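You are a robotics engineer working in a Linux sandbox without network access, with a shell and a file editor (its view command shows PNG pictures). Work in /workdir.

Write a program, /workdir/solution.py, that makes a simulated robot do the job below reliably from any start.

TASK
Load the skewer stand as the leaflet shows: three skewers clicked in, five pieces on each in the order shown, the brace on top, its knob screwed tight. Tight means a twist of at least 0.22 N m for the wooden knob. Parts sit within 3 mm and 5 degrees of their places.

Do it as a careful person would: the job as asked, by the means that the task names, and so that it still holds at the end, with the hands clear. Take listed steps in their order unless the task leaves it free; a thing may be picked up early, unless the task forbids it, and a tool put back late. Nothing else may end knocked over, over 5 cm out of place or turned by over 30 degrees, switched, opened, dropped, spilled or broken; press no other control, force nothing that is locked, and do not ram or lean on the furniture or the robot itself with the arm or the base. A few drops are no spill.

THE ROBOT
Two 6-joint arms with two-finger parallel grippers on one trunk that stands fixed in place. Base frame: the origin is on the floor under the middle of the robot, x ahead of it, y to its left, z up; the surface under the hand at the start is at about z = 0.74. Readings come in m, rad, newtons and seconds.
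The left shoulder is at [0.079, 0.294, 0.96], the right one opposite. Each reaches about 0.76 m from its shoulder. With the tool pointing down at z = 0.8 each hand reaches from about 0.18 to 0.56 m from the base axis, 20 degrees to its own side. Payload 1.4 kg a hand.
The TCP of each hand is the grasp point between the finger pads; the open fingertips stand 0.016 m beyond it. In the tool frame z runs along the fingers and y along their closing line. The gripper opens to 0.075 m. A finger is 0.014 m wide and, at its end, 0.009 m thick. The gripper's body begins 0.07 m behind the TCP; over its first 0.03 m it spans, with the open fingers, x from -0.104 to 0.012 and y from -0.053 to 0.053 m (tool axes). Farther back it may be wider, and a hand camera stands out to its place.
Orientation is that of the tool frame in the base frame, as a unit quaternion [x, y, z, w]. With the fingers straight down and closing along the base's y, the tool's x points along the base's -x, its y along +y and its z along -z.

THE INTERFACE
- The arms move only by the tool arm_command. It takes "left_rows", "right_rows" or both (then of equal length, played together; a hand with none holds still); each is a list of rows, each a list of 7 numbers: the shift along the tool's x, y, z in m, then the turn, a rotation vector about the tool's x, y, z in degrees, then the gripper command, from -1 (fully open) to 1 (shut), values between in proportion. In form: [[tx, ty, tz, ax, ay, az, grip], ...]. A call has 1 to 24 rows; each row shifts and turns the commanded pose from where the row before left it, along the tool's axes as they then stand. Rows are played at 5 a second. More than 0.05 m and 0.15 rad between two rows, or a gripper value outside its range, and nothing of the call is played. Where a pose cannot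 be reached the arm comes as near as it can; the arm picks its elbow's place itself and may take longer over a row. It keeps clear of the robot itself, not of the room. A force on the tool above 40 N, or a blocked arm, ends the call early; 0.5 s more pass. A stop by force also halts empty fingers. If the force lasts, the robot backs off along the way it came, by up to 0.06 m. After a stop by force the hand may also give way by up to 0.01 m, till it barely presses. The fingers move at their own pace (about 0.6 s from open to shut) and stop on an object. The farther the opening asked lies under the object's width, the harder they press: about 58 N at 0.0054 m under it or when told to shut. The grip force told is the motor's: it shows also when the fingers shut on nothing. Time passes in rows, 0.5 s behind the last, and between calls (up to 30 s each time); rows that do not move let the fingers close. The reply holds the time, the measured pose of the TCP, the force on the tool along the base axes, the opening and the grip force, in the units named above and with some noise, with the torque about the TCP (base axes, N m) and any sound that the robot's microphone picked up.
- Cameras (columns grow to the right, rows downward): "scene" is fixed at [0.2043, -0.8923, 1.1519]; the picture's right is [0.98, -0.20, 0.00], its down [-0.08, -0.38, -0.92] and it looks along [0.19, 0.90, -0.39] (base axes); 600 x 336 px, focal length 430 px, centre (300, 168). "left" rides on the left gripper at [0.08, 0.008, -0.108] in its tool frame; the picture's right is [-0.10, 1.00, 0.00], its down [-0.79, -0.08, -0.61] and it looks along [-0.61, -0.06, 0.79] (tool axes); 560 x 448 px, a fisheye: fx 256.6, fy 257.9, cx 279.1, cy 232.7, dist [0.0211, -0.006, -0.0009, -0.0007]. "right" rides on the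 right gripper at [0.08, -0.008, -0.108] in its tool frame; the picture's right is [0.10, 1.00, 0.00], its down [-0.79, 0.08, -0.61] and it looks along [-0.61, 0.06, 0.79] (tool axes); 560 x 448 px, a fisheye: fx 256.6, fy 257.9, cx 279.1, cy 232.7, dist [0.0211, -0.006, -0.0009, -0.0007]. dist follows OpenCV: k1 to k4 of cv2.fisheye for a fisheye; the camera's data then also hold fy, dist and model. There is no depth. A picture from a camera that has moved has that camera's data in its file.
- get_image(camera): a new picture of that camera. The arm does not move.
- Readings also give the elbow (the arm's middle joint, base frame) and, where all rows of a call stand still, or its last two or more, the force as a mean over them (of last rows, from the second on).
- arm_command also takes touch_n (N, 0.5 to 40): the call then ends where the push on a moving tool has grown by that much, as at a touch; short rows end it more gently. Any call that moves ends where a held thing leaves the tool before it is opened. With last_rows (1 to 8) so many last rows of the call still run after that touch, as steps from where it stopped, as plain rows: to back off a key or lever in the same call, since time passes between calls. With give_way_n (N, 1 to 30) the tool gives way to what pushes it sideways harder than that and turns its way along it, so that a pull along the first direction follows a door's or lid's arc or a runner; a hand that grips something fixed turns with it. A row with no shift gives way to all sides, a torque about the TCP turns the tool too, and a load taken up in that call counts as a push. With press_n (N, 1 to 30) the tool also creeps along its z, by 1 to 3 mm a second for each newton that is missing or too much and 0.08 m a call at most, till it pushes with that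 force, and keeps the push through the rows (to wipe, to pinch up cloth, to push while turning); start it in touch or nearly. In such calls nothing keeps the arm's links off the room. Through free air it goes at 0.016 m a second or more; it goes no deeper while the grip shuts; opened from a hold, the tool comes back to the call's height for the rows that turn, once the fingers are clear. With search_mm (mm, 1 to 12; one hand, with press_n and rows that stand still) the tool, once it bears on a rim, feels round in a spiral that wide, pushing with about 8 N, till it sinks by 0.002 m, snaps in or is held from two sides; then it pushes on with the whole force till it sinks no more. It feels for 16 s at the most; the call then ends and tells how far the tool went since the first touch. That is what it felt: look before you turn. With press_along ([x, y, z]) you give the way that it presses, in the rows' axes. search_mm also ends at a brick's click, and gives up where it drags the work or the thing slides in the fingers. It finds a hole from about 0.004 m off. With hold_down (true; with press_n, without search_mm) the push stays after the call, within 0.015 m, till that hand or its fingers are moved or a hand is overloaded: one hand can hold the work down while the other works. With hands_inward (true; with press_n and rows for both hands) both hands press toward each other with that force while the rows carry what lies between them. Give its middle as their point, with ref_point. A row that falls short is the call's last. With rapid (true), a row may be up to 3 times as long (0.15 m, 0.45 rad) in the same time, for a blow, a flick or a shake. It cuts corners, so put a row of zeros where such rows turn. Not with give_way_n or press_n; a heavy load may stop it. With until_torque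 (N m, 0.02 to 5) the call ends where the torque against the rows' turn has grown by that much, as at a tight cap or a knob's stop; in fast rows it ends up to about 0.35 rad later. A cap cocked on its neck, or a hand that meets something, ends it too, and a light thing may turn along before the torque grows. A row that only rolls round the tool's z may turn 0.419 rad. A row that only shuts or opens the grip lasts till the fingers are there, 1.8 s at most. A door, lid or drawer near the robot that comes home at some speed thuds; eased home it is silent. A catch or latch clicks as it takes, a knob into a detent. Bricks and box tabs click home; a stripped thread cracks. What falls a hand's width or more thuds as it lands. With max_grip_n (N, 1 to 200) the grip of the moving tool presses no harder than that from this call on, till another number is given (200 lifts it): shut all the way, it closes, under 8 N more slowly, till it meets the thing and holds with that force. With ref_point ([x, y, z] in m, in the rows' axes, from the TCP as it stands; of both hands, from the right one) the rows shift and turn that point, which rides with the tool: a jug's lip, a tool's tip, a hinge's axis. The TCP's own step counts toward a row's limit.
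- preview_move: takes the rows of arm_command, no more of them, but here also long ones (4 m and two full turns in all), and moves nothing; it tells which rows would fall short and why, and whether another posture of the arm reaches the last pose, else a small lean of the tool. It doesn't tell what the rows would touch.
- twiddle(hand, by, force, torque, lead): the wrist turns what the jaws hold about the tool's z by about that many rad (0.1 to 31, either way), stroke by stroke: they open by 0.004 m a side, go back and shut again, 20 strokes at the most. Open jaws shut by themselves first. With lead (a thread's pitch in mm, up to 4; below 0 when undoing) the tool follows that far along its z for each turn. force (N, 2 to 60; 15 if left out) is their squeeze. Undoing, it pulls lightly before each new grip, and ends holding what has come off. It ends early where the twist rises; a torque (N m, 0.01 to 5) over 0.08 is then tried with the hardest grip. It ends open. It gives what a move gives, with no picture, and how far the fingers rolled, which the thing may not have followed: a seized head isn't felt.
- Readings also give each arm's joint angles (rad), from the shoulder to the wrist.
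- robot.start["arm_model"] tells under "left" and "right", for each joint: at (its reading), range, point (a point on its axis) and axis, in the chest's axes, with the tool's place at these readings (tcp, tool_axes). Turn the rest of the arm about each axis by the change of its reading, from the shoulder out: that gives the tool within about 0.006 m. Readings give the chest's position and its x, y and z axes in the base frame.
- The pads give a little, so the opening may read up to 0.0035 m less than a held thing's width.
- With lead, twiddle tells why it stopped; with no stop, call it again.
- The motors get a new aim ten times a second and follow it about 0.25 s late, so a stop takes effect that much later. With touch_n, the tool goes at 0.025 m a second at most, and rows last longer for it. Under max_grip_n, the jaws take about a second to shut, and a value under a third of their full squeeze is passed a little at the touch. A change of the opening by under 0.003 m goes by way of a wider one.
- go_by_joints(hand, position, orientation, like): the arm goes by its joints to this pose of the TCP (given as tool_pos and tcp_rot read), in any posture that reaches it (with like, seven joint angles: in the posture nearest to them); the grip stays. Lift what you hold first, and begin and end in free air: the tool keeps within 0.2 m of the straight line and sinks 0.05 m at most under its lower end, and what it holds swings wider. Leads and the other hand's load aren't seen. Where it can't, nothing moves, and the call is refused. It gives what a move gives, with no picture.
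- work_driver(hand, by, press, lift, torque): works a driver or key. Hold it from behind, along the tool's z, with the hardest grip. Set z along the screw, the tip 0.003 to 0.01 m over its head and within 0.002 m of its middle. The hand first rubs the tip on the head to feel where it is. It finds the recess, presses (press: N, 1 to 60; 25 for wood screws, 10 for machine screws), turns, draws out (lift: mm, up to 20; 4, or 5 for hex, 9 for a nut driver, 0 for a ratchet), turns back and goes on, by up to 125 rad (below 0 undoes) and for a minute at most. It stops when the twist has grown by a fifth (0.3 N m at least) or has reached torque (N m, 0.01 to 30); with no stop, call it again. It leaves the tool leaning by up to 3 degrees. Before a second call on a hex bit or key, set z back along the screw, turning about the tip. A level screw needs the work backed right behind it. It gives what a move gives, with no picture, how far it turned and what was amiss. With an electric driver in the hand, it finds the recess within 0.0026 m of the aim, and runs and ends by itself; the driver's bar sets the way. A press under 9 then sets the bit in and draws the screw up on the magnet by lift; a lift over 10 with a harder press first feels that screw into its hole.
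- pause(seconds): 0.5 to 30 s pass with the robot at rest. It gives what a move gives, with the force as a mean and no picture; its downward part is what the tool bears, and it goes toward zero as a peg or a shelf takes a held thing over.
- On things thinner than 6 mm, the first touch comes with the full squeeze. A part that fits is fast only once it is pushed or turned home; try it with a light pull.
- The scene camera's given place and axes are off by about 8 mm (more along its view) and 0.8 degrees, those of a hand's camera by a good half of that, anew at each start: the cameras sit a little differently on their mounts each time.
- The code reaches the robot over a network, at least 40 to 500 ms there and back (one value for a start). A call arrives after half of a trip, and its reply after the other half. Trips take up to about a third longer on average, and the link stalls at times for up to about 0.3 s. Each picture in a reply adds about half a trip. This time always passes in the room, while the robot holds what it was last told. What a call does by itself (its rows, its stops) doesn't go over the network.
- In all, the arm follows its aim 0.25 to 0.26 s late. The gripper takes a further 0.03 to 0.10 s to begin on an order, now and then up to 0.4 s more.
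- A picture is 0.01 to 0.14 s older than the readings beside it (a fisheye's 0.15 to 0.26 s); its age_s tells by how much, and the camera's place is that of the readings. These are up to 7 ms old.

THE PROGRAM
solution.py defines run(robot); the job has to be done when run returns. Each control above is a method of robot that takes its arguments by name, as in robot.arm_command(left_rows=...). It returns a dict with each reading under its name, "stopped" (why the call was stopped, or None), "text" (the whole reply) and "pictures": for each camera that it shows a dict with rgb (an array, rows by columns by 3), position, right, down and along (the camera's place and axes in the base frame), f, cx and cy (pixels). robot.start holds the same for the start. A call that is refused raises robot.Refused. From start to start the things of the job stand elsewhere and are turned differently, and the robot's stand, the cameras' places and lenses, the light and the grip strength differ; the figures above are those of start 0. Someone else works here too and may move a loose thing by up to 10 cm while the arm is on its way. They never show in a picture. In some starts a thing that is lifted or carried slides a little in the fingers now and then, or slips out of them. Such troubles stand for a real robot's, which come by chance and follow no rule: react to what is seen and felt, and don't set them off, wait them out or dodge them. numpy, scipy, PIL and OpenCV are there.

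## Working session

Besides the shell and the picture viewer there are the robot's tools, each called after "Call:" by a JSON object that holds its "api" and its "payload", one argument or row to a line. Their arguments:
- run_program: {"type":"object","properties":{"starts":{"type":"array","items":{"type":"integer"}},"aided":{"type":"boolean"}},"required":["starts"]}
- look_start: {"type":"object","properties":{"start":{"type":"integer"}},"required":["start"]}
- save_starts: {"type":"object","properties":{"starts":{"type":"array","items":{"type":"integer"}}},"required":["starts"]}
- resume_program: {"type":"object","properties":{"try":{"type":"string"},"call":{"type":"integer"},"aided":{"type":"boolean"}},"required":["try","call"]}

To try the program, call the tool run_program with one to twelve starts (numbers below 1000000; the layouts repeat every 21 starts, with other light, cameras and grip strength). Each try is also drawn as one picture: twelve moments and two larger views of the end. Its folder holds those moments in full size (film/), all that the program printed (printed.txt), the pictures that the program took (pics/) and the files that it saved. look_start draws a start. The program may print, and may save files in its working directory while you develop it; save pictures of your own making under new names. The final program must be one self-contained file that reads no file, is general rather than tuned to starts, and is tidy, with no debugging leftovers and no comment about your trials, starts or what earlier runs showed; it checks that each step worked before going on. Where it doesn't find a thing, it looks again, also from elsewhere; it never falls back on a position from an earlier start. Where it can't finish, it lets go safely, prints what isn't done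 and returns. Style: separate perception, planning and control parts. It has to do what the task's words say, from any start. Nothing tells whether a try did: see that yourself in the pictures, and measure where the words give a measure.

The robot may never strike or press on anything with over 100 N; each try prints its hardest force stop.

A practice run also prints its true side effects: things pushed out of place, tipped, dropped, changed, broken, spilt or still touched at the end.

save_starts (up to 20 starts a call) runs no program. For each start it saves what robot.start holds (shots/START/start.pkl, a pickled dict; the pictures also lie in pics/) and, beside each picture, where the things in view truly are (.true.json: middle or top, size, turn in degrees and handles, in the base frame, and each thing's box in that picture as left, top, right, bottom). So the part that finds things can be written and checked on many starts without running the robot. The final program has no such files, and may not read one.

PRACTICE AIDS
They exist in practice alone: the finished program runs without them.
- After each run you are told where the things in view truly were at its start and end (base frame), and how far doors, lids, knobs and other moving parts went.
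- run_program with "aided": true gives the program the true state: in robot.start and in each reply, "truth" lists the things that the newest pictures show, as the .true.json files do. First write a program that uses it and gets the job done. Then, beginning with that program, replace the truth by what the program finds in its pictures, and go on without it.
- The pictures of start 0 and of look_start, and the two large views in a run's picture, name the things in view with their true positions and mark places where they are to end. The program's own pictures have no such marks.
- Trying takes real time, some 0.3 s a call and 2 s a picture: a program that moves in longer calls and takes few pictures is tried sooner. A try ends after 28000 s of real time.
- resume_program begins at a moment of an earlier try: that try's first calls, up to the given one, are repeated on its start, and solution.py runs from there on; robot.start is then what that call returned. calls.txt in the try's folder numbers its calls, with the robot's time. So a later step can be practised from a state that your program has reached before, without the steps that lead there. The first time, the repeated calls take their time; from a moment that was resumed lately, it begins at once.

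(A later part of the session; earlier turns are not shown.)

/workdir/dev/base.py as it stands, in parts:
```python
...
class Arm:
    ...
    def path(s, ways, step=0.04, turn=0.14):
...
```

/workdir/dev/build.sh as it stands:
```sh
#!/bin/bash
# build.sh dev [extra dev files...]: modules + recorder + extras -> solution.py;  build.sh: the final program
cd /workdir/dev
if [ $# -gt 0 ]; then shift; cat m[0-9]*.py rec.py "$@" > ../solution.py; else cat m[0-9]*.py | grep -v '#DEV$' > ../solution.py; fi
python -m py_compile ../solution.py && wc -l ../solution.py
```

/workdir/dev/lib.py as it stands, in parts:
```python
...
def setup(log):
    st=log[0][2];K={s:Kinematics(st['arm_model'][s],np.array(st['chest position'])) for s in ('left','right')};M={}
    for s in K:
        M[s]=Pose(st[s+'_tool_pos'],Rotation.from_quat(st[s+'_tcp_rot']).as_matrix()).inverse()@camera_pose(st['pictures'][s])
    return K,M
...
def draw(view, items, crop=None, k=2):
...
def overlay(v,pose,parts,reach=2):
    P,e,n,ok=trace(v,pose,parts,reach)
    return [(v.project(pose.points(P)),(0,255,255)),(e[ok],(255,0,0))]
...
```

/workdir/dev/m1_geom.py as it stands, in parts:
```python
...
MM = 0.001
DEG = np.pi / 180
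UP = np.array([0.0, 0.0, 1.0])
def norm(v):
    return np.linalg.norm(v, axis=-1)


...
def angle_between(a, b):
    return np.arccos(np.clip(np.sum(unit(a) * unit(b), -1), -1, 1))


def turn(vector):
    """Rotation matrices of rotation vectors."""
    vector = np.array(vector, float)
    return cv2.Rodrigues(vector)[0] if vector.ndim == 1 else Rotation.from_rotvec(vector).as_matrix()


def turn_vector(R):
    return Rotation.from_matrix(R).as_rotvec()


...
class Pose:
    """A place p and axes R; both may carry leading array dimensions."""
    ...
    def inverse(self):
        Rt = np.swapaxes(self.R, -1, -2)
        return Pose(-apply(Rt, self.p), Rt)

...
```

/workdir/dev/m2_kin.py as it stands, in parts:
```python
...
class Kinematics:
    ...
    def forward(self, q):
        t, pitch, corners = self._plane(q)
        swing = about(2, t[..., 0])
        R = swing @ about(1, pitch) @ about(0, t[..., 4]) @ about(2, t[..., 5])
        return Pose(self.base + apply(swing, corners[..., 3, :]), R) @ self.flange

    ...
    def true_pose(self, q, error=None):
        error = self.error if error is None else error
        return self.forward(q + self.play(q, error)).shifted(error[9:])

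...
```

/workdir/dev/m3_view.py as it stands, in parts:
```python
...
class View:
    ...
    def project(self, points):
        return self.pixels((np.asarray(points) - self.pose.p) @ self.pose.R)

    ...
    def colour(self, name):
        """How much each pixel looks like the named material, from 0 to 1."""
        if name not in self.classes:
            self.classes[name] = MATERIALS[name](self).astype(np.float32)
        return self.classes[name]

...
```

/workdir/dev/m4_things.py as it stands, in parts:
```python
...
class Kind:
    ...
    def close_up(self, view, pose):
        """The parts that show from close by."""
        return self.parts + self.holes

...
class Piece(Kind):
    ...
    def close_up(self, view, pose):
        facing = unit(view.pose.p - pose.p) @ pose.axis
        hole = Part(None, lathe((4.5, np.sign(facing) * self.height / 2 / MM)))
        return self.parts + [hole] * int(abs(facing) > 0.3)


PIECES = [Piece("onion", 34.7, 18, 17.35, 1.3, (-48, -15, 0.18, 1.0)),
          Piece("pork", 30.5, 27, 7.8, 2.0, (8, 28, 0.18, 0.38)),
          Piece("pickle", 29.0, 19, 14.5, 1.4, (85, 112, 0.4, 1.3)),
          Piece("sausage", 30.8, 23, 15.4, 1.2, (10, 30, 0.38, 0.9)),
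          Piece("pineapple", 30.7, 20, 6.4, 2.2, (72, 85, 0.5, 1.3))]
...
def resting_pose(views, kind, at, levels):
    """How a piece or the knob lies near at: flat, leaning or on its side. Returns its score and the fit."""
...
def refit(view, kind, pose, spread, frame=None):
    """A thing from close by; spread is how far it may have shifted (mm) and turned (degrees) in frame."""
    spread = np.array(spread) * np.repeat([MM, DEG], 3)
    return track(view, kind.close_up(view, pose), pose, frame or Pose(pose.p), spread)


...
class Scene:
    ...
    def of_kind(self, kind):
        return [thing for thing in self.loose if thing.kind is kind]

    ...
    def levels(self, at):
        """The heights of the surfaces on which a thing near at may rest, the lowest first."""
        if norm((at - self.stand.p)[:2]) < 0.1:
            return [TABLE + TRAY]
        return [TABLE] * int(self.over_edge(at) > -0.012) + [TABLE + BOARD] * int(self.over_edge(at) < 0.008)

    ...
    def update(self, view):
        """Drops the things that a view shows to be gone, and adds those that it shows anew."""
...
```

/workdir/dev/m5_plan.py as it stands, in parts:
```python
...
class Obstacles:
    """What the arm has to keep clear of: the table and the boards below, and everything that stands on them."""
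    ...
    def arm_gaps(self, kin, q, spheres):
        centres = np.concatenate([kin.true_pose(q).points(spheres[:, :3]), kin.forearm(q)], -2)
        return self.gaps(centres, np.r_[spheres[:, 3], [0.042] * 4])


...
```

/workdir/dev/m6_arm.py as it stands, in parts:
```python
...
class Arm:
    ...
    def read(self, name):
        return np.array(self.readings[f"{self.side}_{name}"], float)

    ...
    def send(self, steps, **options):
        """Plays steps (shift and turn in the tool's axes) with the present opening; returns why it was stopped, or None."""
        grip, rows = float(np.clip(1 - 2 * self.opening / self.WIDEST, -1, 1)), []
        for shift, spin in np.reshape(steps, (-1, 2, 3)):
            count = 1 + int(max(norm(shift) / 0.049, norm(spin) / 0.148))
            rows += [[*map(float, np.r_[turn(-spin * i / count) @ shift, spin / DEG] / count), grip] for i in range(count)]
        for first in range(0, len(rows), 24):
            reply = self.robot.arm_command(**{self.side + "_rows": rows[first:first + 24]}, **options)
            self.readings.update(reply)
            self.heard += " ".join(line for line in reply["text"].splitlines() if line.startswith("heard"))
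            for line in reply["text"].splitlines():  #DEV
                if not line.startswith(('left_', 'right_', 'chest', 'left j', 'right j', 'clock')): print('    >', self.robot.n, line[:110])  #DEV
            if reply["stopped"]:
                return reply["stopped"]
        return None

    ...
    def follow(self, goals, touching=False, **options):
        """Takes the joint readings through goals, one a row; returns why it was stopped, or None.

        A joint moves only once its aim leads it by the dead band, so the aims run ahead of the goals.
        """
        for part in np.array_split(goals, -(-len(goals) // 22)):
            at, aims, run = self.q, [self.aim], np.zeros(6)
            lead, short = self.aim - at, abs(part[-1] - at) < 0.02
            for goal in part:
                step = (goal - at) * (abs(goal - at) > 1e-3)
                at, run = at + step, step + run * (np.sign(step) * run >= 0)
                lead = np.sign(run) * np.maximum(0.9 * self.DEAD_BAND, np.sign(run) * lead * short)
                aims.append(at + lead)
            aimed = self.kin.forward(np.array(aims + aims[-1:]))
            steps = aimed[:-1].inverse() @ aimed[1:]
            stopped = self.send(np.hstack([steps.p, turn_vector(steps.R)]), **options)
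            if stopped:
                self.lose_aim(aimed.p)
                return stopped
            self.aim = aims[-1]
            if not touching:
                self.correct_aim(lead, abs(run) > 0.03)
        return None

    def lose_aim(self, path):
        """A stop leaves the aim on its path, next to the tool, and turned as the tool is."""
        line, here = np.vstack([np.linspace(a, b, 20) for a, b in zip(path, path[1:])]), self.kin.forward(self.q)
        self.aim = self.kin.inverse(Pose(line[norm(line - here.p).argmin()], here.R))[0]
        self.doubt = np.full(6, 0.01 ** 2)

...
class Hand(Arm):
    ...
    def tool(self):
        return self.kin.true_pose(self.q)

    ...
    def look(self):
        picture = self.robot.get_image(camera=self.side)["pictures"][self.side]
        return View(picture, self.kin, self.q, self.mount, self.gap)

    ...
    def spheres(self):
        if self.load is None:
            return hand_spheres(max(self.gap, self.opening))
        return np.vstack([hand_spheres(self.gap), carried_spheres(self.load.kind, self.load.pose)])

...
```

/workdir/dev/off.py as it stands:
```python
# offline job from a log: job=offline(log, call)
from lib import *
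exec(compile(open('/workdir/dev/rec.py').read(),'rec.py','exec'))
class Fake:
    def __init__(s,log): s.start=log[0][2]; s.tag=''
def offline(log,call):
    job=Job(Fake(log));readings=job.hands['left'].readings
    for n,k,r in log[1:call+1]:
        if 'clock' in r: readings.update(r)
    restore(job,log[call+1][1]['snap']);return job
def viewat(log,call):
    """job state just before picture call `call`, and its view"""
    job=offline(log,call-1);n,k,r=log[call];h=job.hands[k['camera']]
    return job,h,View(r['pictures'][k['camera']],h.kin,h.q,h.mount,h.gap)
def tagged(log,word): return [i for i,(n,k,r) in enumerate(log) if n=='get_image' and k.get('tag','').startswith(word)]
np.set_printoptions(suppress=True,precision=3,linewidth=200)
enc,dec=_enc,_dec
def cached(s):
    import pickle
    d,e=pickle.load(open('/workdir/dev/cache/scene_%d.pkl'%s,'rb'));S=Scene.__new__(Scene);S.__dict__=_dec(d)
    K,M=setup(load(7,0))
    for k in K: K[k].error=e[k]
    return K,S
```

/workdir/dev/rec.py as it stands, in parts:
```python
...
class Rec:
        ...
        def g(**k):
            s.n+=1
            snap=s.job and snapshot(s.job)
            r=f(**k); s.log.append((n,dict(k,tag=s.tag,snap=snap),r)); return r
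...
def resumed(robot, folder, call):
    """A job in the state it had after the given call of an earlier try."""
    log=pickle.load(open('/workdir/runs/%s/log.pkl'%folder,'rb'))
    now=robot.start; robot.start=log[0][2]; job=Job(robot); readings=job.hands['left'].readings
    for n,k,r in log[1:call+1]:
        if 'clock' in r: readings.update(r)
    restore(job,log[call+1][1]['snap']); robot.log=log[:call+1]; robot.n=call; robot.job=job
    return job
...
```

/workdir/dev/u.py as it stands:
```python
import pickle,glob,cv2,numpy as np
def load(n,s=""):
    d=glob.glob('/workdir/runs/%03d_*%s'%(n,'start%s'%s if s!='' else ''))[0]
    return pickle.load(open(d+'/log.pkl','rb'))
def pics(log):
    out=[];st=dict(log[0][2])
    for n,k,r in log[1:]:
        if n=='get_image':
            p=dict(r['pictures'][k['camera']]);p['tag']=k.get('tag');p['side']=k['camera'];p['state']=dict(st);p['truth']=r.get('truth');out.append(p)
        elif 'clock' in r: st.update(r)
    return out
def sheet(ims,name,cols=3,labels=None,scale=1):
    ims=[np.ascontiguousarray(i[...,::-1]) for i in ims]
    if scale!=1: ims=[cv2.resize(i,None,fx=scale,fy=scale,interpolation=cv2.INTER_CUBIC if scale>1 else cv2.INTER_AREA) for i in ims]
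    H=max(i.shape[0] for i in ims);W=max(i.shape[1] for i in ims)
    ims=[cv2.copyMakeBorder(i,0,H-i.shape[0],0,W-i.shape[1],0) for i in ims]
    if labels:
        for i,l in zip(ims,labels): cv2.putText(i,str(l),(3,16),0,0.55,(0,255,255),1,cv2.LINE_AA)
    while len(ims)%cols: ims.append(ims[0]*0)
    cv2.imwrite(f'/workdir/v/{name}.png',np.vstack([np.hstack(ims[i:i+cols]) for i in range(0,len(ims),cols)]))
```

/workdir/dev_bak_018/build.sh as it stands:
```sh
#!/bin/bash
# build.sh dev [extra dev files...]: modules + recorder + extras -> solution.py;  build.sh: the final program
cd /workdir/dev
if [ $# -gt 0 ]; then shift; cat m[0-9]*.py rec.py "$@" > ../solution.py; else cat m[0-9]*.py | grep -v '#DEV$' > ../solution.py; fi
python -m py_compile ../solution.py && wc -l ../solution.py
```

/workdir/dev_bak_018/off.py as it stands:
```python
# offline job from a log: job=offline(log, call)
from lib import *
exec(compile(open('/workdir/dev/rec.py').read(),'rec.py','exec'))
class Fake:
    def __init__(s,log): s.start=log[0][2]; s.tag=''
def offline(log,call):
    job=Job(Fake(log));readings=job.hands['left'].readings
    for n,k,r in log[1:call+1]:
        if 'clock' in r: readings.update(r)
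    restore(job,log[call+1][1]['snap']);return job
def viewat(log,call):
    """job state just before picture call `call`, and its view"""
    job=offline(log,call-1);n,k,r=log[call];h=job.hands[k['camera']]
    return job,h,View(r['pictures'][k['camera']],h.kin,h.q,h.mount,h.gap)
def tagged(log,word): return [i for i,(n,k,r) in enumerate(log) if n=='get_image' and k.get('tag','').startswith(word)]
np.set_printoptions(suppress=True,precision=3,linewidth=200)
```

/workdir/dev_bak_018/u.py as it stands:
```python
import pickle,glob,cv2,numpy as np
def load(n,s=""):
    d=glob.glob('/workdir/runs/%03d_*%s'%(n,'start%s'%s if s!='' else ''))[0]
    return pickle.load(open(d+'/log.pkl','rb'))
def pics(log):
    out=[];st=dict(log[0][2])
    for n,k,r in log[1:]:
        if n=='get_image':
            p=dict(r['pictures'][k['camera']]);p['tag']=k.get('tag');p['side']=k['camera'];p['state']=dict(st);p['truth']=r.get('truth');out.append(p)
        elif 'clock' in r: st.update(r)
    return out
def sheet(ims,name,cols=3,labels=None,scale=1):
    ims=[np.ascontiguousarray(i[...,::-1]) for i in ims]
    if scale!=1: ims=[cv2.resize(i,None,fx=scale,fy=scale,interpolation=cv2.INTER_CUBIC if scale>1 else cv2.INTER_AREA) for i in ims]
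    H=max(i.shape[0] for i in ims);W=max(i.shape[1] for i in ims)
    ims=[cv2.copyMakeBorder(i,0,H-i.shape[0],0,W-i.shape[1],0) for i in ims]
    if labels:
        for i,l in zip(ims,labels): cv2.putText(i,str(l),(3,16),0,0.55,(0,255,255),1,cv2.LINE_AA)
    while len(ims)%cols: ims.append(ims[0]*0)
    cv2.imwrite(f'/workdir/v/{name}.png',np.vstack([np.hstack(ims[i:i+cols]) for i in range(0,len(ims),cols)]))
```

View /workdir/v/a.png

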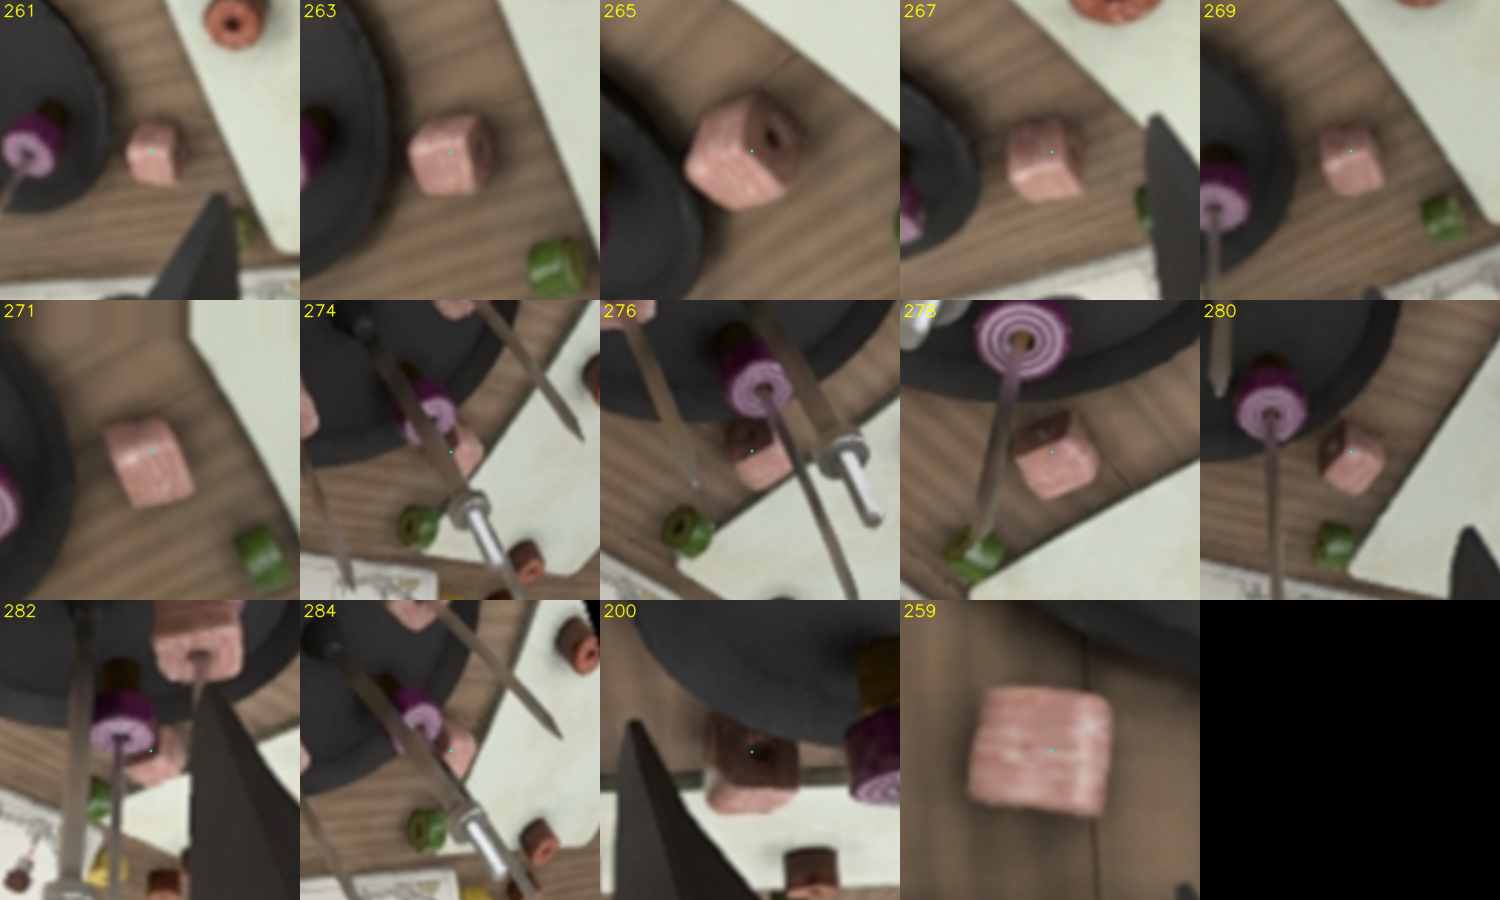

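```bash
cd /workdir/dev; cat > t41.py <<'E'
from off import *
import sys
log=load(20,53)
C=tagged(log,'hover sausage');print(C)
ims=[]
for c in C[:4]:
    job,h,v=viewat(log,c);S=job.scene
    th=min(S.of_kind(PIECES[3]),key=lambda t:norm(t.pose.p-[0.425,0.148,0.76]))
    flat=Pose([0.424,0.148,0.7615])
    f=refit(v,th.kind,flat,(5,5,2,1,1,5));g=refit(v,th.kind,th.pose,(5,5,2,4,4,5));a=resting_pose([v],th.kind,flat.p,S.levels(flat.p))
    print(c,S.levels(flat.p),f.x[:3]/MM,f.agreement,g.agreement,a[0],angle_between(a[1].pose.axis,UP)/DEG)
    uv=v.project(flat.p)
    ims.append(draw(v,overlay(v,f.pose,[p._replace(material=None) for p in th.kind.close_up(v,f.pose)]),(uv[0],uv[1],60),3))
    ims.append(draw(v,overlay(v,a[1].pose,th.kind.parts),(uv[0],uv[1],60),3))
    im=cv2.getRectSubPix((v.colour('sausage')*255).astype(np.uint8),(120,120),tuple(uv));ims.append(cv2.cvtColor(cv2.resize(im,None,fx=3,fy=3),cv2.COLOR_GRAY2RGB))
sheet(ims[:6],'a',3)
log=load(20,44)
n,k,r=log[153];print(r['text'][:900]);job=offline(log,152);h=job.hands['left'];f=k['follow']
print(h.q,h.tool.p,'->',f[5],h.kin.true_pose(f[5]).p)
G=f[4];print(np.c_[G,h.kin.true_pose(G).p,np.array(Obstacles(job.scene).arm_gaps(h.kin,G,h.spheres())).T,h.kin.inverse(h.kin.forward(G))[1]])
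print(job.hands['right'].tool.p,job.scene.leaflet.p,h.kin.low,h.kin.high)
E
python t41.py
```

```text
[222, 224, 226, 228, 230, 232, 234, 236, 238, 240, 242, 244, 246]
222 [0.75] [-1.16   0.377  3.647] 0.7900494484341842 0.665659384257694 0.9819522508242206 27.947877253487604
224 [0.75] [-0.08   0.903 -0.115] 0.8696880386394747 0.8437050310216616 0.8976147436732271 0.013395173247703934
226 [0.75] [-1.378 -0.641  3.486] 0.8577097739464153 0.6373920732186237 0.9685844673608309 27.60061703675565
228 [0.75] [ 0.449 -1.001  1.821] 0.8359796220961182 0.850739577063249 0.8360214581817411 0.031493563386923065
clock: 259.1
left_tool_pos: [0.4827, 0.0089, 0.9127]
left_tcp_rot: [0.252, 0.903, -0.083, 0.339]
left_contact_force: [-1.6, 2.2, -0.8]
left_moment: [-0.03, -0.06, -0.04]
left_finger_gap: 0.0339
left_grip_force: 20.8
left_joint angles: [0.623, 0.503, 0.0, 1.581, 0.349, 1.642, 0.052]
left_elbow: [0.1788, 0.211, 1.191]
right_tool_pos: [0.2741, -0.4227, 0.9879]
right_tcp_rot: [0.136, 0.99, -0.009, 0.022]
right_contact_force: [0.4, 0.1, 0.6]
right_moment: [0.05, -0.02, -0.03]
right_finger_gap: 0.0494
right_grip_force: 0.0
right_joint angles: [-0.482, 0.023, 0.0, 1.765, 1.306, 1.573, -0.209]
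right_elbow: [0.0847, -0.3126, 1.2227]
left joints allow a turn about the tool's z of: [2.094, -1.92]
chest position: [-0.0, 0.0001, 0.96]
chest axes: [[1.0, 0.0, 0.0], [0.0, 1.0, 0.0], [0.0, 0.0, 1.0]]
stops so far: 1
stopped in row 13 (left hand): the arm was blocked; the commanded pose is now the measur
[0.239 1.393 0.529 0.66  2.058 0.531] [0.682 0.196 0.772] -> [0.623 0.503 1.581 0.349 1.642 0.052] [ 0.48  -0.009  0.926]
[[ 0.26   1.343  0.58   0.646  2.035  0.504  0.679  0.18   0.785  0.017  0.041  0.059]
 [ 0.303  1.242  0.683  0.619  1.989  0.45   0.669  0.148  0.812  0.04   0.038  0.1  ]
 [ 0.347  1.14   0.786  0.592  1.943  0.396  0.656  0.118  0.838  0.061  0.053  0.153]
 [ 0.39   1.037  0.891  0.564  1.896  0.341  0.639  0.089  0.864  0.085  0.065  0.216]
 [ 0.435  0.932  0.997  0.536  1.849  0.285  0.618  0.063  0.888  0.111  0.065  0.292]
 [ 0.479  0.828  1.103  0.508  1.801  0.229  0.593  0.038  0.912  0.14   0.053  0.378]
 [ 0.524  0.723  1.209  0.479  1.754  0.173  0.566  0.017  0.934  0.166  0.046  0.475]
 [ 0.568  0.62   1.314  0.451  1.707  0.118  0.536 -0.001  0.954  0.186  0.032  0.581]
 [ 0.611  0.517  1.419  0.424  1.66   0.063  0.505 -0.016  0.972  0.199  0.027  0.696]
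 [ 0.625  0.486  1.45   0.415  1.646  0.046  0.495 -0.02   0.977  0.204  0.031  0.732]
 [ 0.625  0.494  1.489  0.369  1.646  0.046  0.496 -0.02   0.965  0.191  0.019  0.778]
 [ 0.625  0.498  1.512  0.341  1.646  0.046  0.495 -0.02   0.957  0.184  0.011  0.806]]
[ 0.271 -0.422  0.99 ] [ 0.684 -0.096  0.74 ] [-2.583 -1.536  0.035 -1.536  0.035 -2.059] [3.019 2.059 3.054 1.536 3.107 2.059]
```

View /workdir/v/a.png

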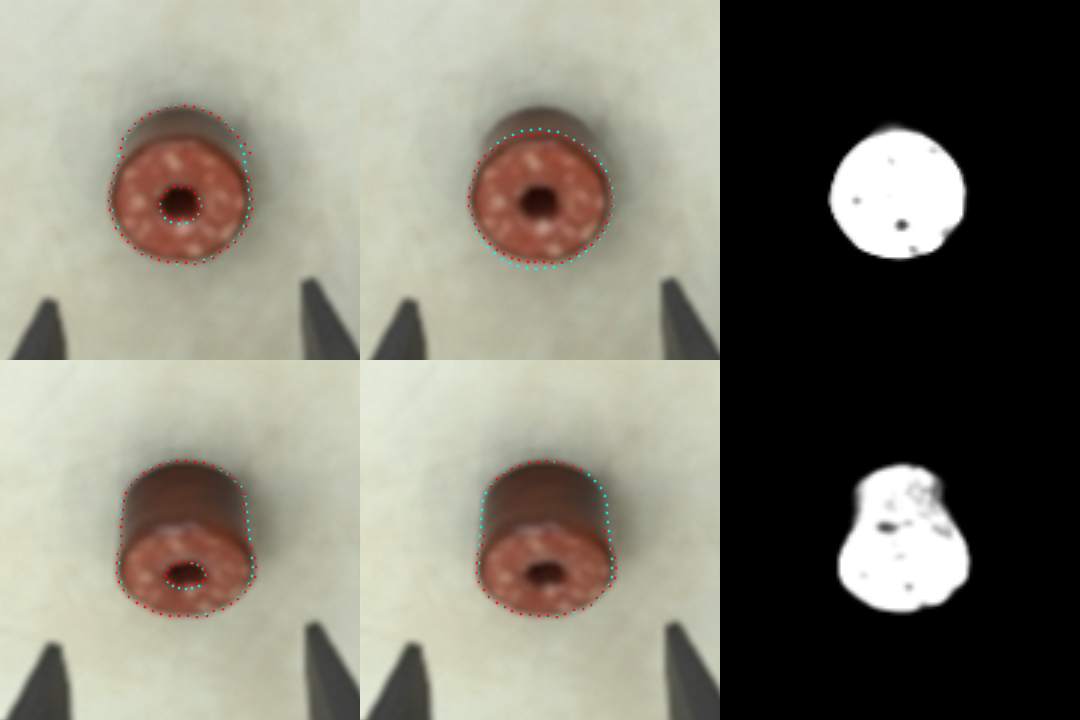

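```bash
cd /workdir/dev; cat > t42.py <<'E'
from off import *
import sys
log=load(int(sys.argv[1]),sys.argv[2]);a,b=int(sys.argv[3]),int(sys.argv[4])
for c in range(a,b):
    n,k,r=log[c]
    if 'follow' not in k: print(c,n,k.get('tag'));continue
    side,q0,lead0,doubt,G,q1,lead1=k['follow'];job=offline(log,c-1);kin=job.hands[side].kin
    P=kin.forward(q0+lead0)
    for row in k[side+'_rows']: P=P@Pose(row[:3],turn(np.array(row[3:6])*DEG))
    print(c,side,len(k[side+'_rows']),{x:k[x] for x in k if x in('touch_n',)},'clock',r['clock'],'lead0',lead0*1e3,'\n   goal',G[-1],'miss',(q1-G[-1])*1e3,'\n   aim end',P.p,'got',np.array(r[side+'_tool_pos']),'F',r[side+'_contact_force'],[l for l in r['text'].splitlines() if not l.startswith(('left','right','chest','clock','stops'))])
E
python t42.py 20 44 143 162; grep -c . ../runs/020_start44/calls.txt; sed -n 153,156p ../runs/020_start44/calls.txt | cut -c1-300
```

```text
143 get_image done onion
144 right 15 {} clock 241.9 lead0 [  0.435 -10.029   5.57    9.586   1.288  -7.161] 
   goal [-0.474  0.019  1.769  1.306  1.582 -0.202] miss [-6.103  0.315  2.501 -5.982 -8.573 -6.814] 
   aim end [ 0.273 -0.424  0.988] got [ 0.274 -0.422  0.987] F [-1.0, 0.8, -1.0] []
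145 left 14 {} clock 245.5 lead0 [ 2.208 -6.422  2.859  2.494 -5.332 -6.159] 
   goal [0.282 1.132 0.958 0.506 2.062 0.557] miss [ -0.702 -12.516   8.551   5.14   -2.977   4.71 ] 
   aim end [0.645 0.189 0.784] got [0.641 0.192 0.79 ] F [-2.5, 0.6, 0.7] []
146 get_image hover onion
147 left 5 {} clock 248.0 lead0 [  4.986  11.52  -13.31   -9.757   8.204   2.151] 
   goal [0.262 1.258 0.786 0.552 2.063 0.559] miss [-1.655 -5.136 -1.965  6.822 -0.007  3.118] 
   aim end [0.659 0.204 0.763] got [0.66  0.2   0.769] F [-0.9, 1.5, -0.2] []
148 left 4 {'touch_n': 12} clock 249.8 lead0 [-2.845 12.557 -8.719  1.392  5.85  -8.222] 
   goal [0.244 1.38  0.603 0.606 2.053 0.543] miss [ -0.05    7.76  -31.548  19.007   1.397   3.046] 
   aim end [0.672 0.208 0.746] got [0.675 0.206 0.754] F [1.4, -1.0, 0.7] []
149 get_image at onion
150 left 3 {'touch_n': 12} clock 251.6 lead0 [ -4.45    5.339  -9.375   5.374  -7.697 -11.269] 
   goal [0.238 1.435 0.501 0.645 2.05  0.541] miss [  0.862 -16.491  39.89  -16.957   2.509  -1.749] 
   aim end [0.678 0.21  0.744] got [0.676 0.208 0.745] F [-0.4, -0.7, 1.8] []
151 arm_command at onion
152 left 5 {} clock 255.1 lead0 [ -5.362   8.004  -8.31   27.1   -15.206  -1.52 ] 
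   goal [0.239 1.377 0.512 0.689 2.058 0.531] miss [  0.     16.345  17.298 -28.652   0.     -0.   ] 
   aim end [0.681 0.209 0.784] got [0.677 0.209 0.763] F [2.0, -0.2, -1.0] []
153 left 13 {} clock 259.1 lead0 [  0.    -11.017 -20.3     6.882   0.      0.   ] 
   goal [0.625 0.498 1.512 0.341 1.646 0.046] miss [-1.501  4.651 69.316  7.657 -4.35   5.813] 
   aim end [ 0.496 -0.005  0.934] got [0.483 0.009 0.913] F [-1.6, 2.2, -0.8] ['stopped in row 13 (left hand): the arm was blocked; the commanded pose is now the measured one']
154 left 4 {'touch_n': 15} clock 261.4 lead0 [   6.615   54.453 -171.035  116.951    4.304    5.037] 
   goal [0.623 0.485 1.527 0.421 1.642 0.052] miss [  -5.     -39.934  136.252 -116.351   -1.      -3.   ] 
   aim end [0.483 0.008 0.94 ] got [0.475 0.017 0.916] F [-0.8, 0.7, -0.5] []
155 left 7 {} clock 264.1 lead0 [  5.     20.3   -10.018   6.438   1.      3.   ] 
   goal [ 0.418  0.394  2.485 -0.525  1.505 -0.072] miss [ -8.273 -36.14   -5.178  11.711 -11.389  -0.099] 
   aim end [0.405 0.139 0.784] got [0.411 0.137 0.795] F [0.7, -0.1, -1.3] []
156 get_image set down onion
157 left 6 {'touch_n': 8} clock 267.6 lead0 [-3.378 -9.446 12.411 -8.099 -4.756 -5.387] 
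   goal [ 0.408  0.547  2.47  -0.637  1.473 -0.085] miss [ -0.01   -0.974  -6.795 -11.018   3.925   4.73 ] 
   aim end [0.408 0.137 0.746] got [0.41  0.135 0.749] F [0.1, -0.3, 0.7] []
158 arm_command set down onion
159 left 5 {} clock 270.4 lead0 [ -2.869  10.874  -3.105   4.718  -4.225 -10.13 ] 
   goal [ 0.39   0.368  2.589 -0.593  1.458 -0.091] miss [-1.021  4.299 -5.795 -8.621  0.916 -2.894] 
   aim end [0.381 0.153 0.775] got [0.387 0.15  0.777] F [0.7, -1.0, -1.2] []
160 left 14 {} clock 274.4 lead0 [ -3.479 -11.997  13.574   9.639  -7.216  -7.236] 
   goal [-0.23   0.048  1.75   1.44   1.588 -0.226] miss [-2.007 -8.304  8.056 -7.39  -7.936 -0.762] 
   aim end [0.27  0.365 0.996] got [0.27  0.361 0.992] F [-0.4, -0.3, -1.3] []
161 right 21 {} clock 280.5 lead0 [ 1.07   5.689 -4.634  3.45   9.687 -1.413] 
   goal [ 0.893  0.839  1.31   0.503  1.503 -0.127] miss [  1.986  -5.003 -14.77   10.177   6.819   5.159] 
   aim end [0.388 0.119 0.819] got [0.389 0.118 0.827] F [-1.2, -0.7, 0.3] []
576
153 259.1 s arm_command
154 261.4 s arm_command
155 264.1 s arm_command
156 264.3 s get_image
```

```bash
cd /workdir/dev; cat > t43.py <<'E'
from off import *
import sys
log=load(int(sys.argv[1]),sys.argv[2]);side=sys.argv[3];a,b=int(sys.argv[4]),int(sys.argv[5])
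def meas(r): return Pose(r[side+'_tool_pos'],Rotation.from_quat(r[side+'_tcp_rot']).as_matrix())
P=meas(log[0][2]);K,M=setup(log);kin=K[side]
for c in range(1,b):
    n,k,r=log[c]
    if side+'_rows' not in k: continue
    for row in k[side+'_rows']: P=P@Pose(row[:3],turn(np.array(row[3:6])*DEG))
    m=meas(r);q=np.array(r[side+'_joint angles'])[kin.joints]
    if c>=a: print(c,'cmd-meas',(P.p-m.p)/MM,turn_vector(P.R@m.R.T)/DEG,'joint lead',(kin.inverse(P)[0]-q)*1e3,'q',q,r['stopped'])
    if r['stopped']: P=m
E
python t43.py 20 44 left 1 162; python - <<'E'
import sys;sys.path.insert(0,'/workdir/dev')
from u import *
import collections,re
c=collections.Counter()
for d in sorted(glob.glob('/workdir/runs/0[12]*/log.pkl')):
    for n,k,r in pickle.load(open(d,'rb')):
        if r.get('stopped'): c[re.sub(r'[-\d.]+','#',r['stopped'])]+=1
        for l in r.get('text','').splitlines():
            if not l.startswith(('left','right','chest','clock','stops so','stopped')): c['TEXT '+re.sub(r'[-\d.]+','#',l)[:150]]+=1
for k,v in c.items(): print(v,k)
E
```

```text
1 cmd-meas [-3.506  3.187  1.268] [ 0.271  0.498 -0.19 ] joint lead [-5.872 -6.239  3.426 13.887  3.237 -8.516] q [ 0.18  -0.019  1.766  1.389  1.573  0.007] None
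15 cmd-meas [ 2.544 -1.043 -2.398] [ 0.169 -0.016 -0.031] joint lead [ 2.82  10.648 -6.947 -4.564  1.785  1.505] q [0.199 0.463 1.234 1.18  1.58  0.024] None
17 cmd-meas [-1.203 -2.67  -2.712] [-0.325  0.126 -0.86 ] joint lead [ 3.773  2.578  6.691 -6.617 -9.72  -6.889] q [ 0.213  0.447  1.719  0.553  1.443 -0.283] None
19 cmd-meas [-4.728  2.662  1.333] [0.703 0.238 0.404] joint lead [  6.029 -11.278   8.308  14.599  10.261   9.993] q [ 0.571  0.157  2.091  0.681  1.538 -0.129] None
21 cmd-meas [ 0.459 -1.274  1.664] [0.485 0.066 0.242] joint lead [  4.934   9.591 -18.385  14.743   9.22    7.513] q [ 0.695  0.161  1.602  1.206  1.567 -0.005] None
23 cmd-meas [-0.124 -3.973 -2.266] [-0.296 -0.164 -0.974] joint lead [ 5.687  6.281 -1.148 -9.627 -5.273 -9.733] q [ 0.719  0.545  1.086  1.127  1.546 -0.056] None
25 cmd-meas [-4.027  1.088  1.187] [ 0.116  0.605 -0.387] joint lead [-3.433 -4.906  3.486 11.485  5.67  -9.559] q [-0.232  0.044  1.754  1.44   1.595 -0.223] None
107 cmd-meas [ 0.743 -4.592 -3.726] [-0.291  0.276 -0.685] joint lead [ 5.87  16.151 -9.573 -2.897 -8.789 -0.594] q [ 0.22   0.663  1.674  0.346  1.44  -0.257] None
109 cmd-meas [ 1.247 -2.348 -2.989] [ 0.219 -0.082  0.294] joint lead [ 5.106 10.828 -7.932 -5.151  6.291  6.977] q [ 0.234  0.763  1.618  0.307  1.443 -0.243] None
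110 cmd-meas [ 2.449 -2.75  -3.   ] [ 0.022 -0.42   0.633] joint lead [  7.185   9.453  -4.085 -17.203   9.501  13.876] q [ 0.237  0.84   1.559  0.297  1.443 -0.239] None
112 cmd-meas [-0.537 -1.802 -3.004] [0.197 0.463 0.377] joint lead [  5.459  11.358 -10.546   6.187   6.648   8.86 ] q [ 0.241  0.852  1.545  0.3    1.447 -0.232] None
113 cmd-meas [-1.437 -1.702 -3.904] [0.023 0.48  0.084] joint lead [ 3.459 10.358 -3.546 -0.813  3.648  6.86 ] q [ 0.243  0.853  1.538  0.307  1.45  -0.23 ] None
114 cmd-meas [ 4.4   -2.127 11.73 ] [-0.25  -0.985 -0.096] joint lead [  1.885 -17.952 -16.255  15.861   0.059   0.075] q [ 0.241  0.801  1.524  0.38   1.45  -0.23 ] None
115 cmd-meas [ 0.939 -2.048 -0.69 ] [0.411 0.011 0.696] joint lead [  4.583  18.781 -29.844  17.26   12.606  13.721] q [0.834 0.63  1.133 0.942 1.73  0.244] None
117 cmd-meas [ 2.025  1.363 -7.165] [ 0.334  0.904 -0.064] joint lead [ -7.769  18.228  -6.592   1.672 -10.165  -4.4  ] q [0.827 0.648 1.147 0.918 1.724 0.244] None
119 cmd-meas [ 4.341 -1.422  3.05 ] [-0.241 -0.717 -0.223] joint lead [ -1.988   6.156 -16.952  -1.969   3.527  -8.801] q [0.829 0.646 1.147 0.916 1.74  0.243] None
120 cmd-meas [ 1.257  0.236 -3.717] [0.46  0.366 0.365] joint lead [ -2.102  14.612 -10.6     5.93    1.643   3.384] q [0.831 0.674 1.141 0.922 1.742 0.244] None
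121 cmd-meas [ 0.373  4.007 -8.347] [ 0.742  0.435 -0.044] joint lead [-4.042 12.403  9.462 -9.584  1.519 -6.3  ] q [0.829 0.731 1.36  0.646 1.744 0.248] None
122 cmd-meas [ 0.773  3.207 -7.447] [0.688 0.33  0.066] joint lead [-4.042 12.403  6.462 -7.584  1.519 -4.3  ] q [0.829 0.731 1.363 0.644 1.744 0.246] None
123 cmd-meas [-3.3    2.198  5.531] [-0.027 -0.208  0.389] joint lead [  4.158 -20.677  11.861   7.78    5.725   8.086] q [0.843 0.634 1.389 0.724 1.754 0.26 ] None
125 cmd-meas [-3.141 -0.804  0.904] [-0.58   0.029 -0.105] joint lead [-5.123 -9.354  5.147  5.332 -9.697 -8.124] q [-0.236  0.035  1.758  1.447  1.588 -0.225] None
145 cmd-meas [ 2.904 -2.569 -4.76 ] [ 0.036 -0.567  0.17 ] joint lead [  3.584  18.802 -16.142  -9.317   6.72    3.934] q [0.281 1.119 0.967 0.511 2.059 0.562] None
147 cmd-meas [-1.288  3.959 -9.447] [0.62  0.818 0.161] joint lead [ -4.163  23.021 -12.241   0.744   4.482  -6.454] q [0.26  1.253 0.784 0.559 2.063 0.562] None
148 cmd-meas [ -3.755   3.187 -12.894] [ 0.085  1.234 -0.418] joint lead [ -5.723  13.993  15.186 -11.816  -8.949  -9.524] q [0.244 1.388 0.571 0.625 2.054 0.546] None
150 cmd-meas [ -2.312   3.895 -13.597] [ 0.     1.219 -0.242] joint lead [ -6.63   32.669 -20.327   3.523 -11.382  -7.829] q [0.239 1.419 0.541 0.628 2.053 0.539] None
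151 cmd-meas [ -4.312   3.095 -12.997] [-0.366  1.5   -0.09 ] joint lead [ -6.63   29.669 -18.327  15.523 -16.382   0.171] q [0.239 1.422 0.539 0.616 2.058 0.531] None
152 cmd-meas [ 3.891 -0.272 12.937] [-0.458 -1.111  0.141] joint lead [ -1.401 -14.125 -17.737  13.426  -1.185   1.628] q [0.239 1.393 0.529 0.66  2.058 0.531] None
153 cmd-meas [ 12.867 -13.004  22.525] [-2.005 -2.933 -0.807] joint lead [  3.87    5.539 -68.188  -1.141  -4.673  -8.791] q [0.623 0.503 1.581 0.349 1.642 0.052] stopped in row 13 (left hand): the arm was blocked; the commanded pose is now the measured one
154 cmd-meas [-4.132  3.919  2.832] [ 0.198  0.211 -0.08 ] joint lead [ -3.179 -20.93   15.515  10.313  -3.348  -3.339] q [0.618 0.445 1.663 0.305 1.641 0.049] None
155 cmd-meas [-8.037  8.206 -2.141] [ 0.51   0.475 -0.165] joint lead [-12.769 -18.594  37.645  -6.274  -7.443 -15.377] q [ 0.41   0.358  2.48  -0.513  1.494 -0.072] None
157 cmd-meas [-9.037  8.75  -7.473] [ 0.885  1.315 -0.486] joint lead [-13.981   6.336  24.538  -0.192 -12.834 -20.833] q [ 0.408  0.546  2.463 -0.648  1.477 -0.08 ] None
158 cmd-meas [-8.937  8.95  -7.573] [ 1.09   1.258 -0.405] joint lead [-12.981   6.336  24.538  -0.192  -6.834 -20.833] q [ 0.407  0.546  2.463 -0.648  1.471 -0.08 ] None
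159 cmd-meas [-13.931  10.686  -4.579] [ 1.078  1.61  -0.352] joint lead [-14.657 -23.33   40.708  17.41  -10.369 -18.95 ] q [ 0.389  0.372  2.583 -0.602  1.459 -0.094] None
160 cmd-meas [-4.878  7.787  5.54 ] [ 1.657  0.987 -0.245] joint lead [-12.654  -2.129 -17.197  27.891  32.608 -12.56 ] q [-0.232  0.04   1.758  1.433  1.58  -0.227] None
1311 TEXT taken
23 stopped in row # (right hand): the force on the tool changed by as much as was asked; the commanded pose now lies on the row's line, as far along as the tool got
40 TEXT heard: snap
2 TEXT heard: pop
10 stopped in row # (left hand): the force on the tool changed by as much as was asked; the commanded pose now lies on the row's line, as far along as the tool got
8 TEXT heard: thud
1 TEXT the right tool went since the first touch: [#, #, #]
1 the grip shut on nothing
2 TEXT fingers rolled: #
2 TEXT strokes: #
1 the jaws are shut, and hold nothing
1 stopped in row # (right hand): the held thing left the tool; the commanded pose is now the measured one
7 stopped in row # (right hand): the torque grew by the amount asked; the commanded pose is now the measured one
1 stopped in row # (left hand): the arm was blocked; the commanded pose is now the measured one
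1 stopped in row # (left hand): the held thing left the tool; the commanded pose is now the measured one
```

```bash
cd /workdir/dev; cat > x_block.py <<'E'
def main(robot):
    job=resumed(robot,'020_start44',152);h=job.hands['left']
    log=pickle.load(open('/workdir/runs/020_start44/log.pkl','rb'));G=log[153][1]['follow'][4];q0=h.q
    print('start',h.q,log[153][1]['follow'][1])
    for n in (9,10,12):
        s=h.follow(G[:n]);print(n,'miss',(h.q-G[n-1])*1e3,s,h.read('contact_force'),h.heard)
        h.look()
        h.follow(np.vstack([G[:n-1][::-1][:-1]]));print('  back',(h.q-G[1])*1e3)
        h.follow(np.array([G[0],q0]))
E
./build.sh dev x_block.py; python - <<'E'
import sys;sys.path.insert(0,'/workdir/dev')
from u import *
np.set_printoptions(suppress=True,precision=4,linewidth=200)
print(np.array(load(20,44)[153][1]['left_rows']))
E
```

```text
2152 ../solution.py
[[ 0.0089 -0.0125 -0.013   2.3045  0.9692  3.0924  1.    ]
 [-0.0029 -0.0232 -0.0338  4.5572 -0.1386  4.3216  1.    ]
 [-0.0019 -0.0233 -0.0339  4.6032 -0.3006  4.4282  1.    ]
 [-0.0008 -0.0235 -0.0337  4.6519 -0.4676  4.5393  1.    ]
 [ 0.0002 -0.0239 -0.0334  4.7012 -0.6407  4.653   1.    ]
 [ 0.0013 -0.0243 -0.0327  4.7193 -0.8151  4.7375  1.    ]
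 [ 0.0022 -0.0245 -0.0313  4.668  -0.9788  4.7522  1.    ]
 [ 0.0031 -0.0248 -0.0298  4.6169 -1.1409  4.7658  1.    ]
 [ 0.0038 -0.0252 -0.0282  4.5633 -1.3017  4.7761  1.    ]
 [ 0.001  -0.0079 -0.0079  1.3606 -0.4225  1.4376  1.    ]
 [ 0.0163 -0.0004  0.0157 -0.0462  1.13    0.0785  1.    ]
 [ 0.0055 -0.0001  0.0051  0.     -0.0005 -0.      1.    ]
 [ 0.      0.      0.      0.      0.      0.      1.    ]]
```

Call:
{"api": "resume_program", "payload": {
  "try": "020_start44",
  "call": 152
}}

```text
start 44: the program ran to its end; ended at 276 s after 12 calls; force stops 1, the hardest at 40 N; side effects: skewer stand is still touched; skewer is still touched; picture: runs/021_start44/film.png
truly, at the start (base frame, m): skewer stand middle [0.465, -0.07, 0.831], turned -90.0 degrees; three-armed brace middle [0.414, -0.33, 0.773], turned -90.0 degrees; red onion piece middle [0.539, 0.168, 0.759], turned 172.0 degrees; red onion piece middle [0.675, 0.209, 0.749], turned -91.0 degrees; red onion piece middle [0.354, 0.199, 0.759], turned -78.0 degrees; pork cube middle [0.496, 0.32, 0.759], turned -80.0 degrees; pork cube middle [0.629, -0.029, 0.753], turned -73.0 degrees; pork cube middle [0.302, 0.321, 0.753], turned -137.0 degrees; pickle chunk middle [0.514, 0.365, 0.749], turned -169.0 degrees; pickle chunk middle [0.627, 0.084, 0.755], turned 114.0 degrees; pickle chunk middle [0.444, 0.234, 0.759], turned 174.0 degrees; smoked sausage chunk middle [0.563, 0.075, 0.751], turned 170.0 degrees; smoked sausage chunk middle [0.653, 0.347, 0.751], turned -121.0 degrees; smoked sausage chunk middle [0.515, 0.222, 0.761], turned -173.0 degrees; pineapple chunk middle [0.296, 0.266, 0.75], turned -153.0 degrees; pineapple chunk middle [0.325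, 0.029, 0.75], turned -27.0 degrees
truly, at the end (base frame, m): skewer stand middle [0.606, 0.005, 0.831], turned -128.0 degrees; three-armed brace middle [0.414, -0.33, 0.773], turned -90.0 degrees; red onion piece middle [0.557, 0.046, 0.779], turned 120.0 degrees; red onion piece middle [0.537, -0.008, 0.755], turned -133.0 degrees; red onion piece middle [0.598, -0.057, 0.779], turned -121.0 degrees; pork cube middle [0.494, 0.325, 0.759], turned -88.0 degrees; pork cube middle [0.679, -0.101, 0.753], turned -94.0 degrees; pork cube middle [0.302, 0.321, 0.753], turned -137.0 degrees; pickle chunk middle [0.514, 0.365, 0.749], turned -169.0 degrees; pickle chunk middle [0.689, 0.117, 0.749], turned -54.0 degrees; pickle chunk middle [0.443, 0.24, 0.759], turned 176.0 degrees; smoked sausage chunk middle [0.659, 0.114, 0.751], turned -90.0 degrees; smoked sausage chunk middle [0.653, 0.347, 0.751], turned -121.0 degrees; smoked sausage chunk middle [0.514, 0.229, 0.761], turned -172.0 degrees; pineapple chunk middle [0.296, 0.266, 0.75], turned -153.0 degrees; pineapple chunk middle [0.325, 0.029, 0.75], turned -27.0 degrees
start [0.24 1.39 0.53 0.66 2.06 0.53] [0.24 1.39 0.53 0.66 2.06 0.53]
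    > 153 stops so far: 1
    > 153 stopped in row 10 (left hand): the arm was blocked; the commanded pose is now the measured one
9 miss [ -0.38   8.38  58.08 -22.71   2.64   3.31] stopped in row 10 (left hand): the arm was blocked; the commanded pose is now the measured one [-0.7  1.6 -1.2] 
    > 155 heard: pop
    > 155 stops so far: 1
  back [ -13.29  -52.7   130.37 -132.21  -36.35   25.85]
    > 156 stops so far: 1
    > 157 heard: pop
    > 157 stops so far: 1
10 miss [-18.5   -7.74  48.72 -83.38  65.65 -15.19] None [ 2.8  1.2 -1.9] heard: popheard: pop
    > 159 stops so far: 1
  back [ 38.71   9.3  -45.63  71.79 -43.35   1.85]
    > 160 stops so far: 1
    > 161 stops so far: 1
12 miss [ -20.5    -1.35   38.32 -111.34   76.65  -16.19] None [ 4.5  2.  -1.5] heard: popheard: pop
    > 163 heard: snap
    > 163 stops so far: 2
    > 163 stopped in row 11 (left hand): the arm was blocked; the commanded pose is now the measured one
  back [ 178.71 -141.7    -7.63  111.79 -329.35   34.85]
    > 164 left hand out of reach, approached as far as the arm can: row 5 (row 5: the arm is stretched; short by 0.032 m
    > 164 stops so far: 3, the hardest at 40 N
    > 164 stopped in row 6 (left hand): the force on the tool passed its limit at 40 N (the readings are from after the
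```

View /workdir/runs/021_start44/film.png

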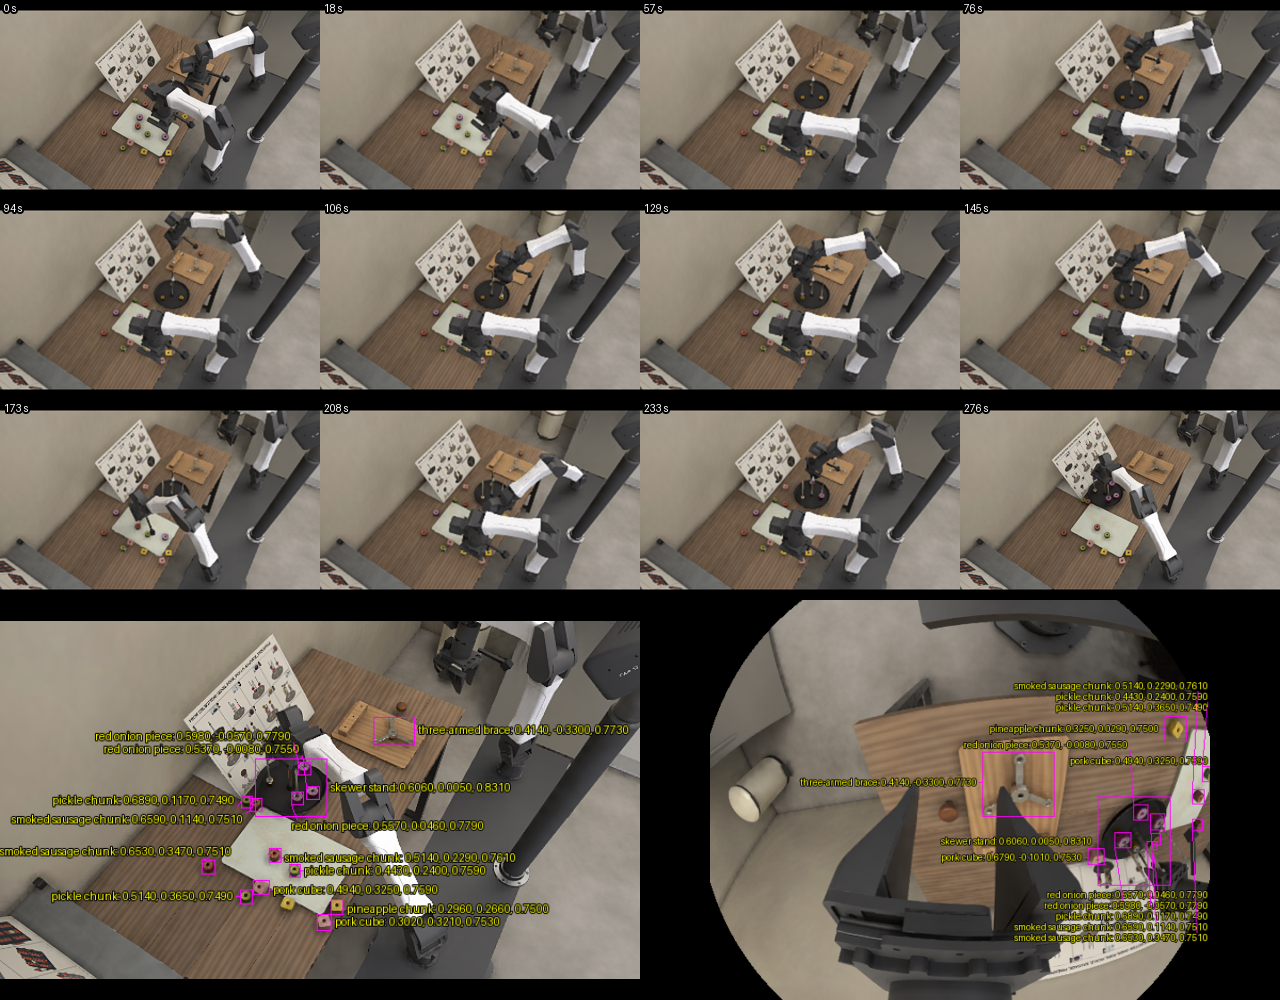

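```bash
cd /workdir/dev; python - <<'E'
import re
s=open('m6_arm.py').read()
s=s.replace('''                self.lose_aim(aimed.p)
                return stopped''','''                self.lose_aim(aimed.p, "on the row's line" in stopped)
                return stopped''')
s=s.replace('''    def lose_aim(self, path):
        """A stop leaves the aim on its path, next to the tool, and turned as the tool is."""
        line, here = np.vstack([np.linspace(a, b, 20) for a, b in zip(path, path[1:])]), self.kin.forward(self.q)
        self.aim = self.kin.inverse(Pose(line[norm(line - here.p).argmin()], here.R))[0]
''','''    def lose_aim(self, path, touched):
        """A touch leaves the aim on its path, next to the tool and turned as it is; other stops leave it at the tool."""
        line, here = np.vstack([np.linspace(a, b, 20) for a, b in zip(path, path[1:])]), self.kin.forward(self.q)
        self.aim = self.kin.inverse(Pose(line[norm(line - here.p).argmin()], here.R))[0] if touched else self.q
''')
s=s.replace("'right j', 'clock'))","'right j', 'clock', 'stops so far', 'taken'))")
open('m6_arm.py','w').write(s)
E
cat > x_block.py <<'E'
def main(robot):
    job=resumed(robot,'020_start44',152);h=job.hands['left']
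    log=pickle.load(open('/workdir/runs/020_start44/log.pkl','rb'));G=log[153][1]['follow'][4];q0=h.q
    for a,b in ((0,3),(3,5),(5,6),(6,7),(7,8),(8,9),(9,10)):
        s=h.follow(G[a:b],touching=True);print(b,'miss',(h.q-G[b-1])*1e3,s,h.read('contact_force'),h.read('moment'),h.heard,h.readings['clock'])
        if s or abs(h.q-G[b-1]).max()>0.035: break
    r=robot.pause(seconds=2);h.readings.update(r);print('miss',(h.q-G[b-1])*1e3,h.read('contact_force'))
    robot.get_image(camera='scene');h.look()
E
./build.sh dev x_block.py
```

```text
2151 ../solution.py
```

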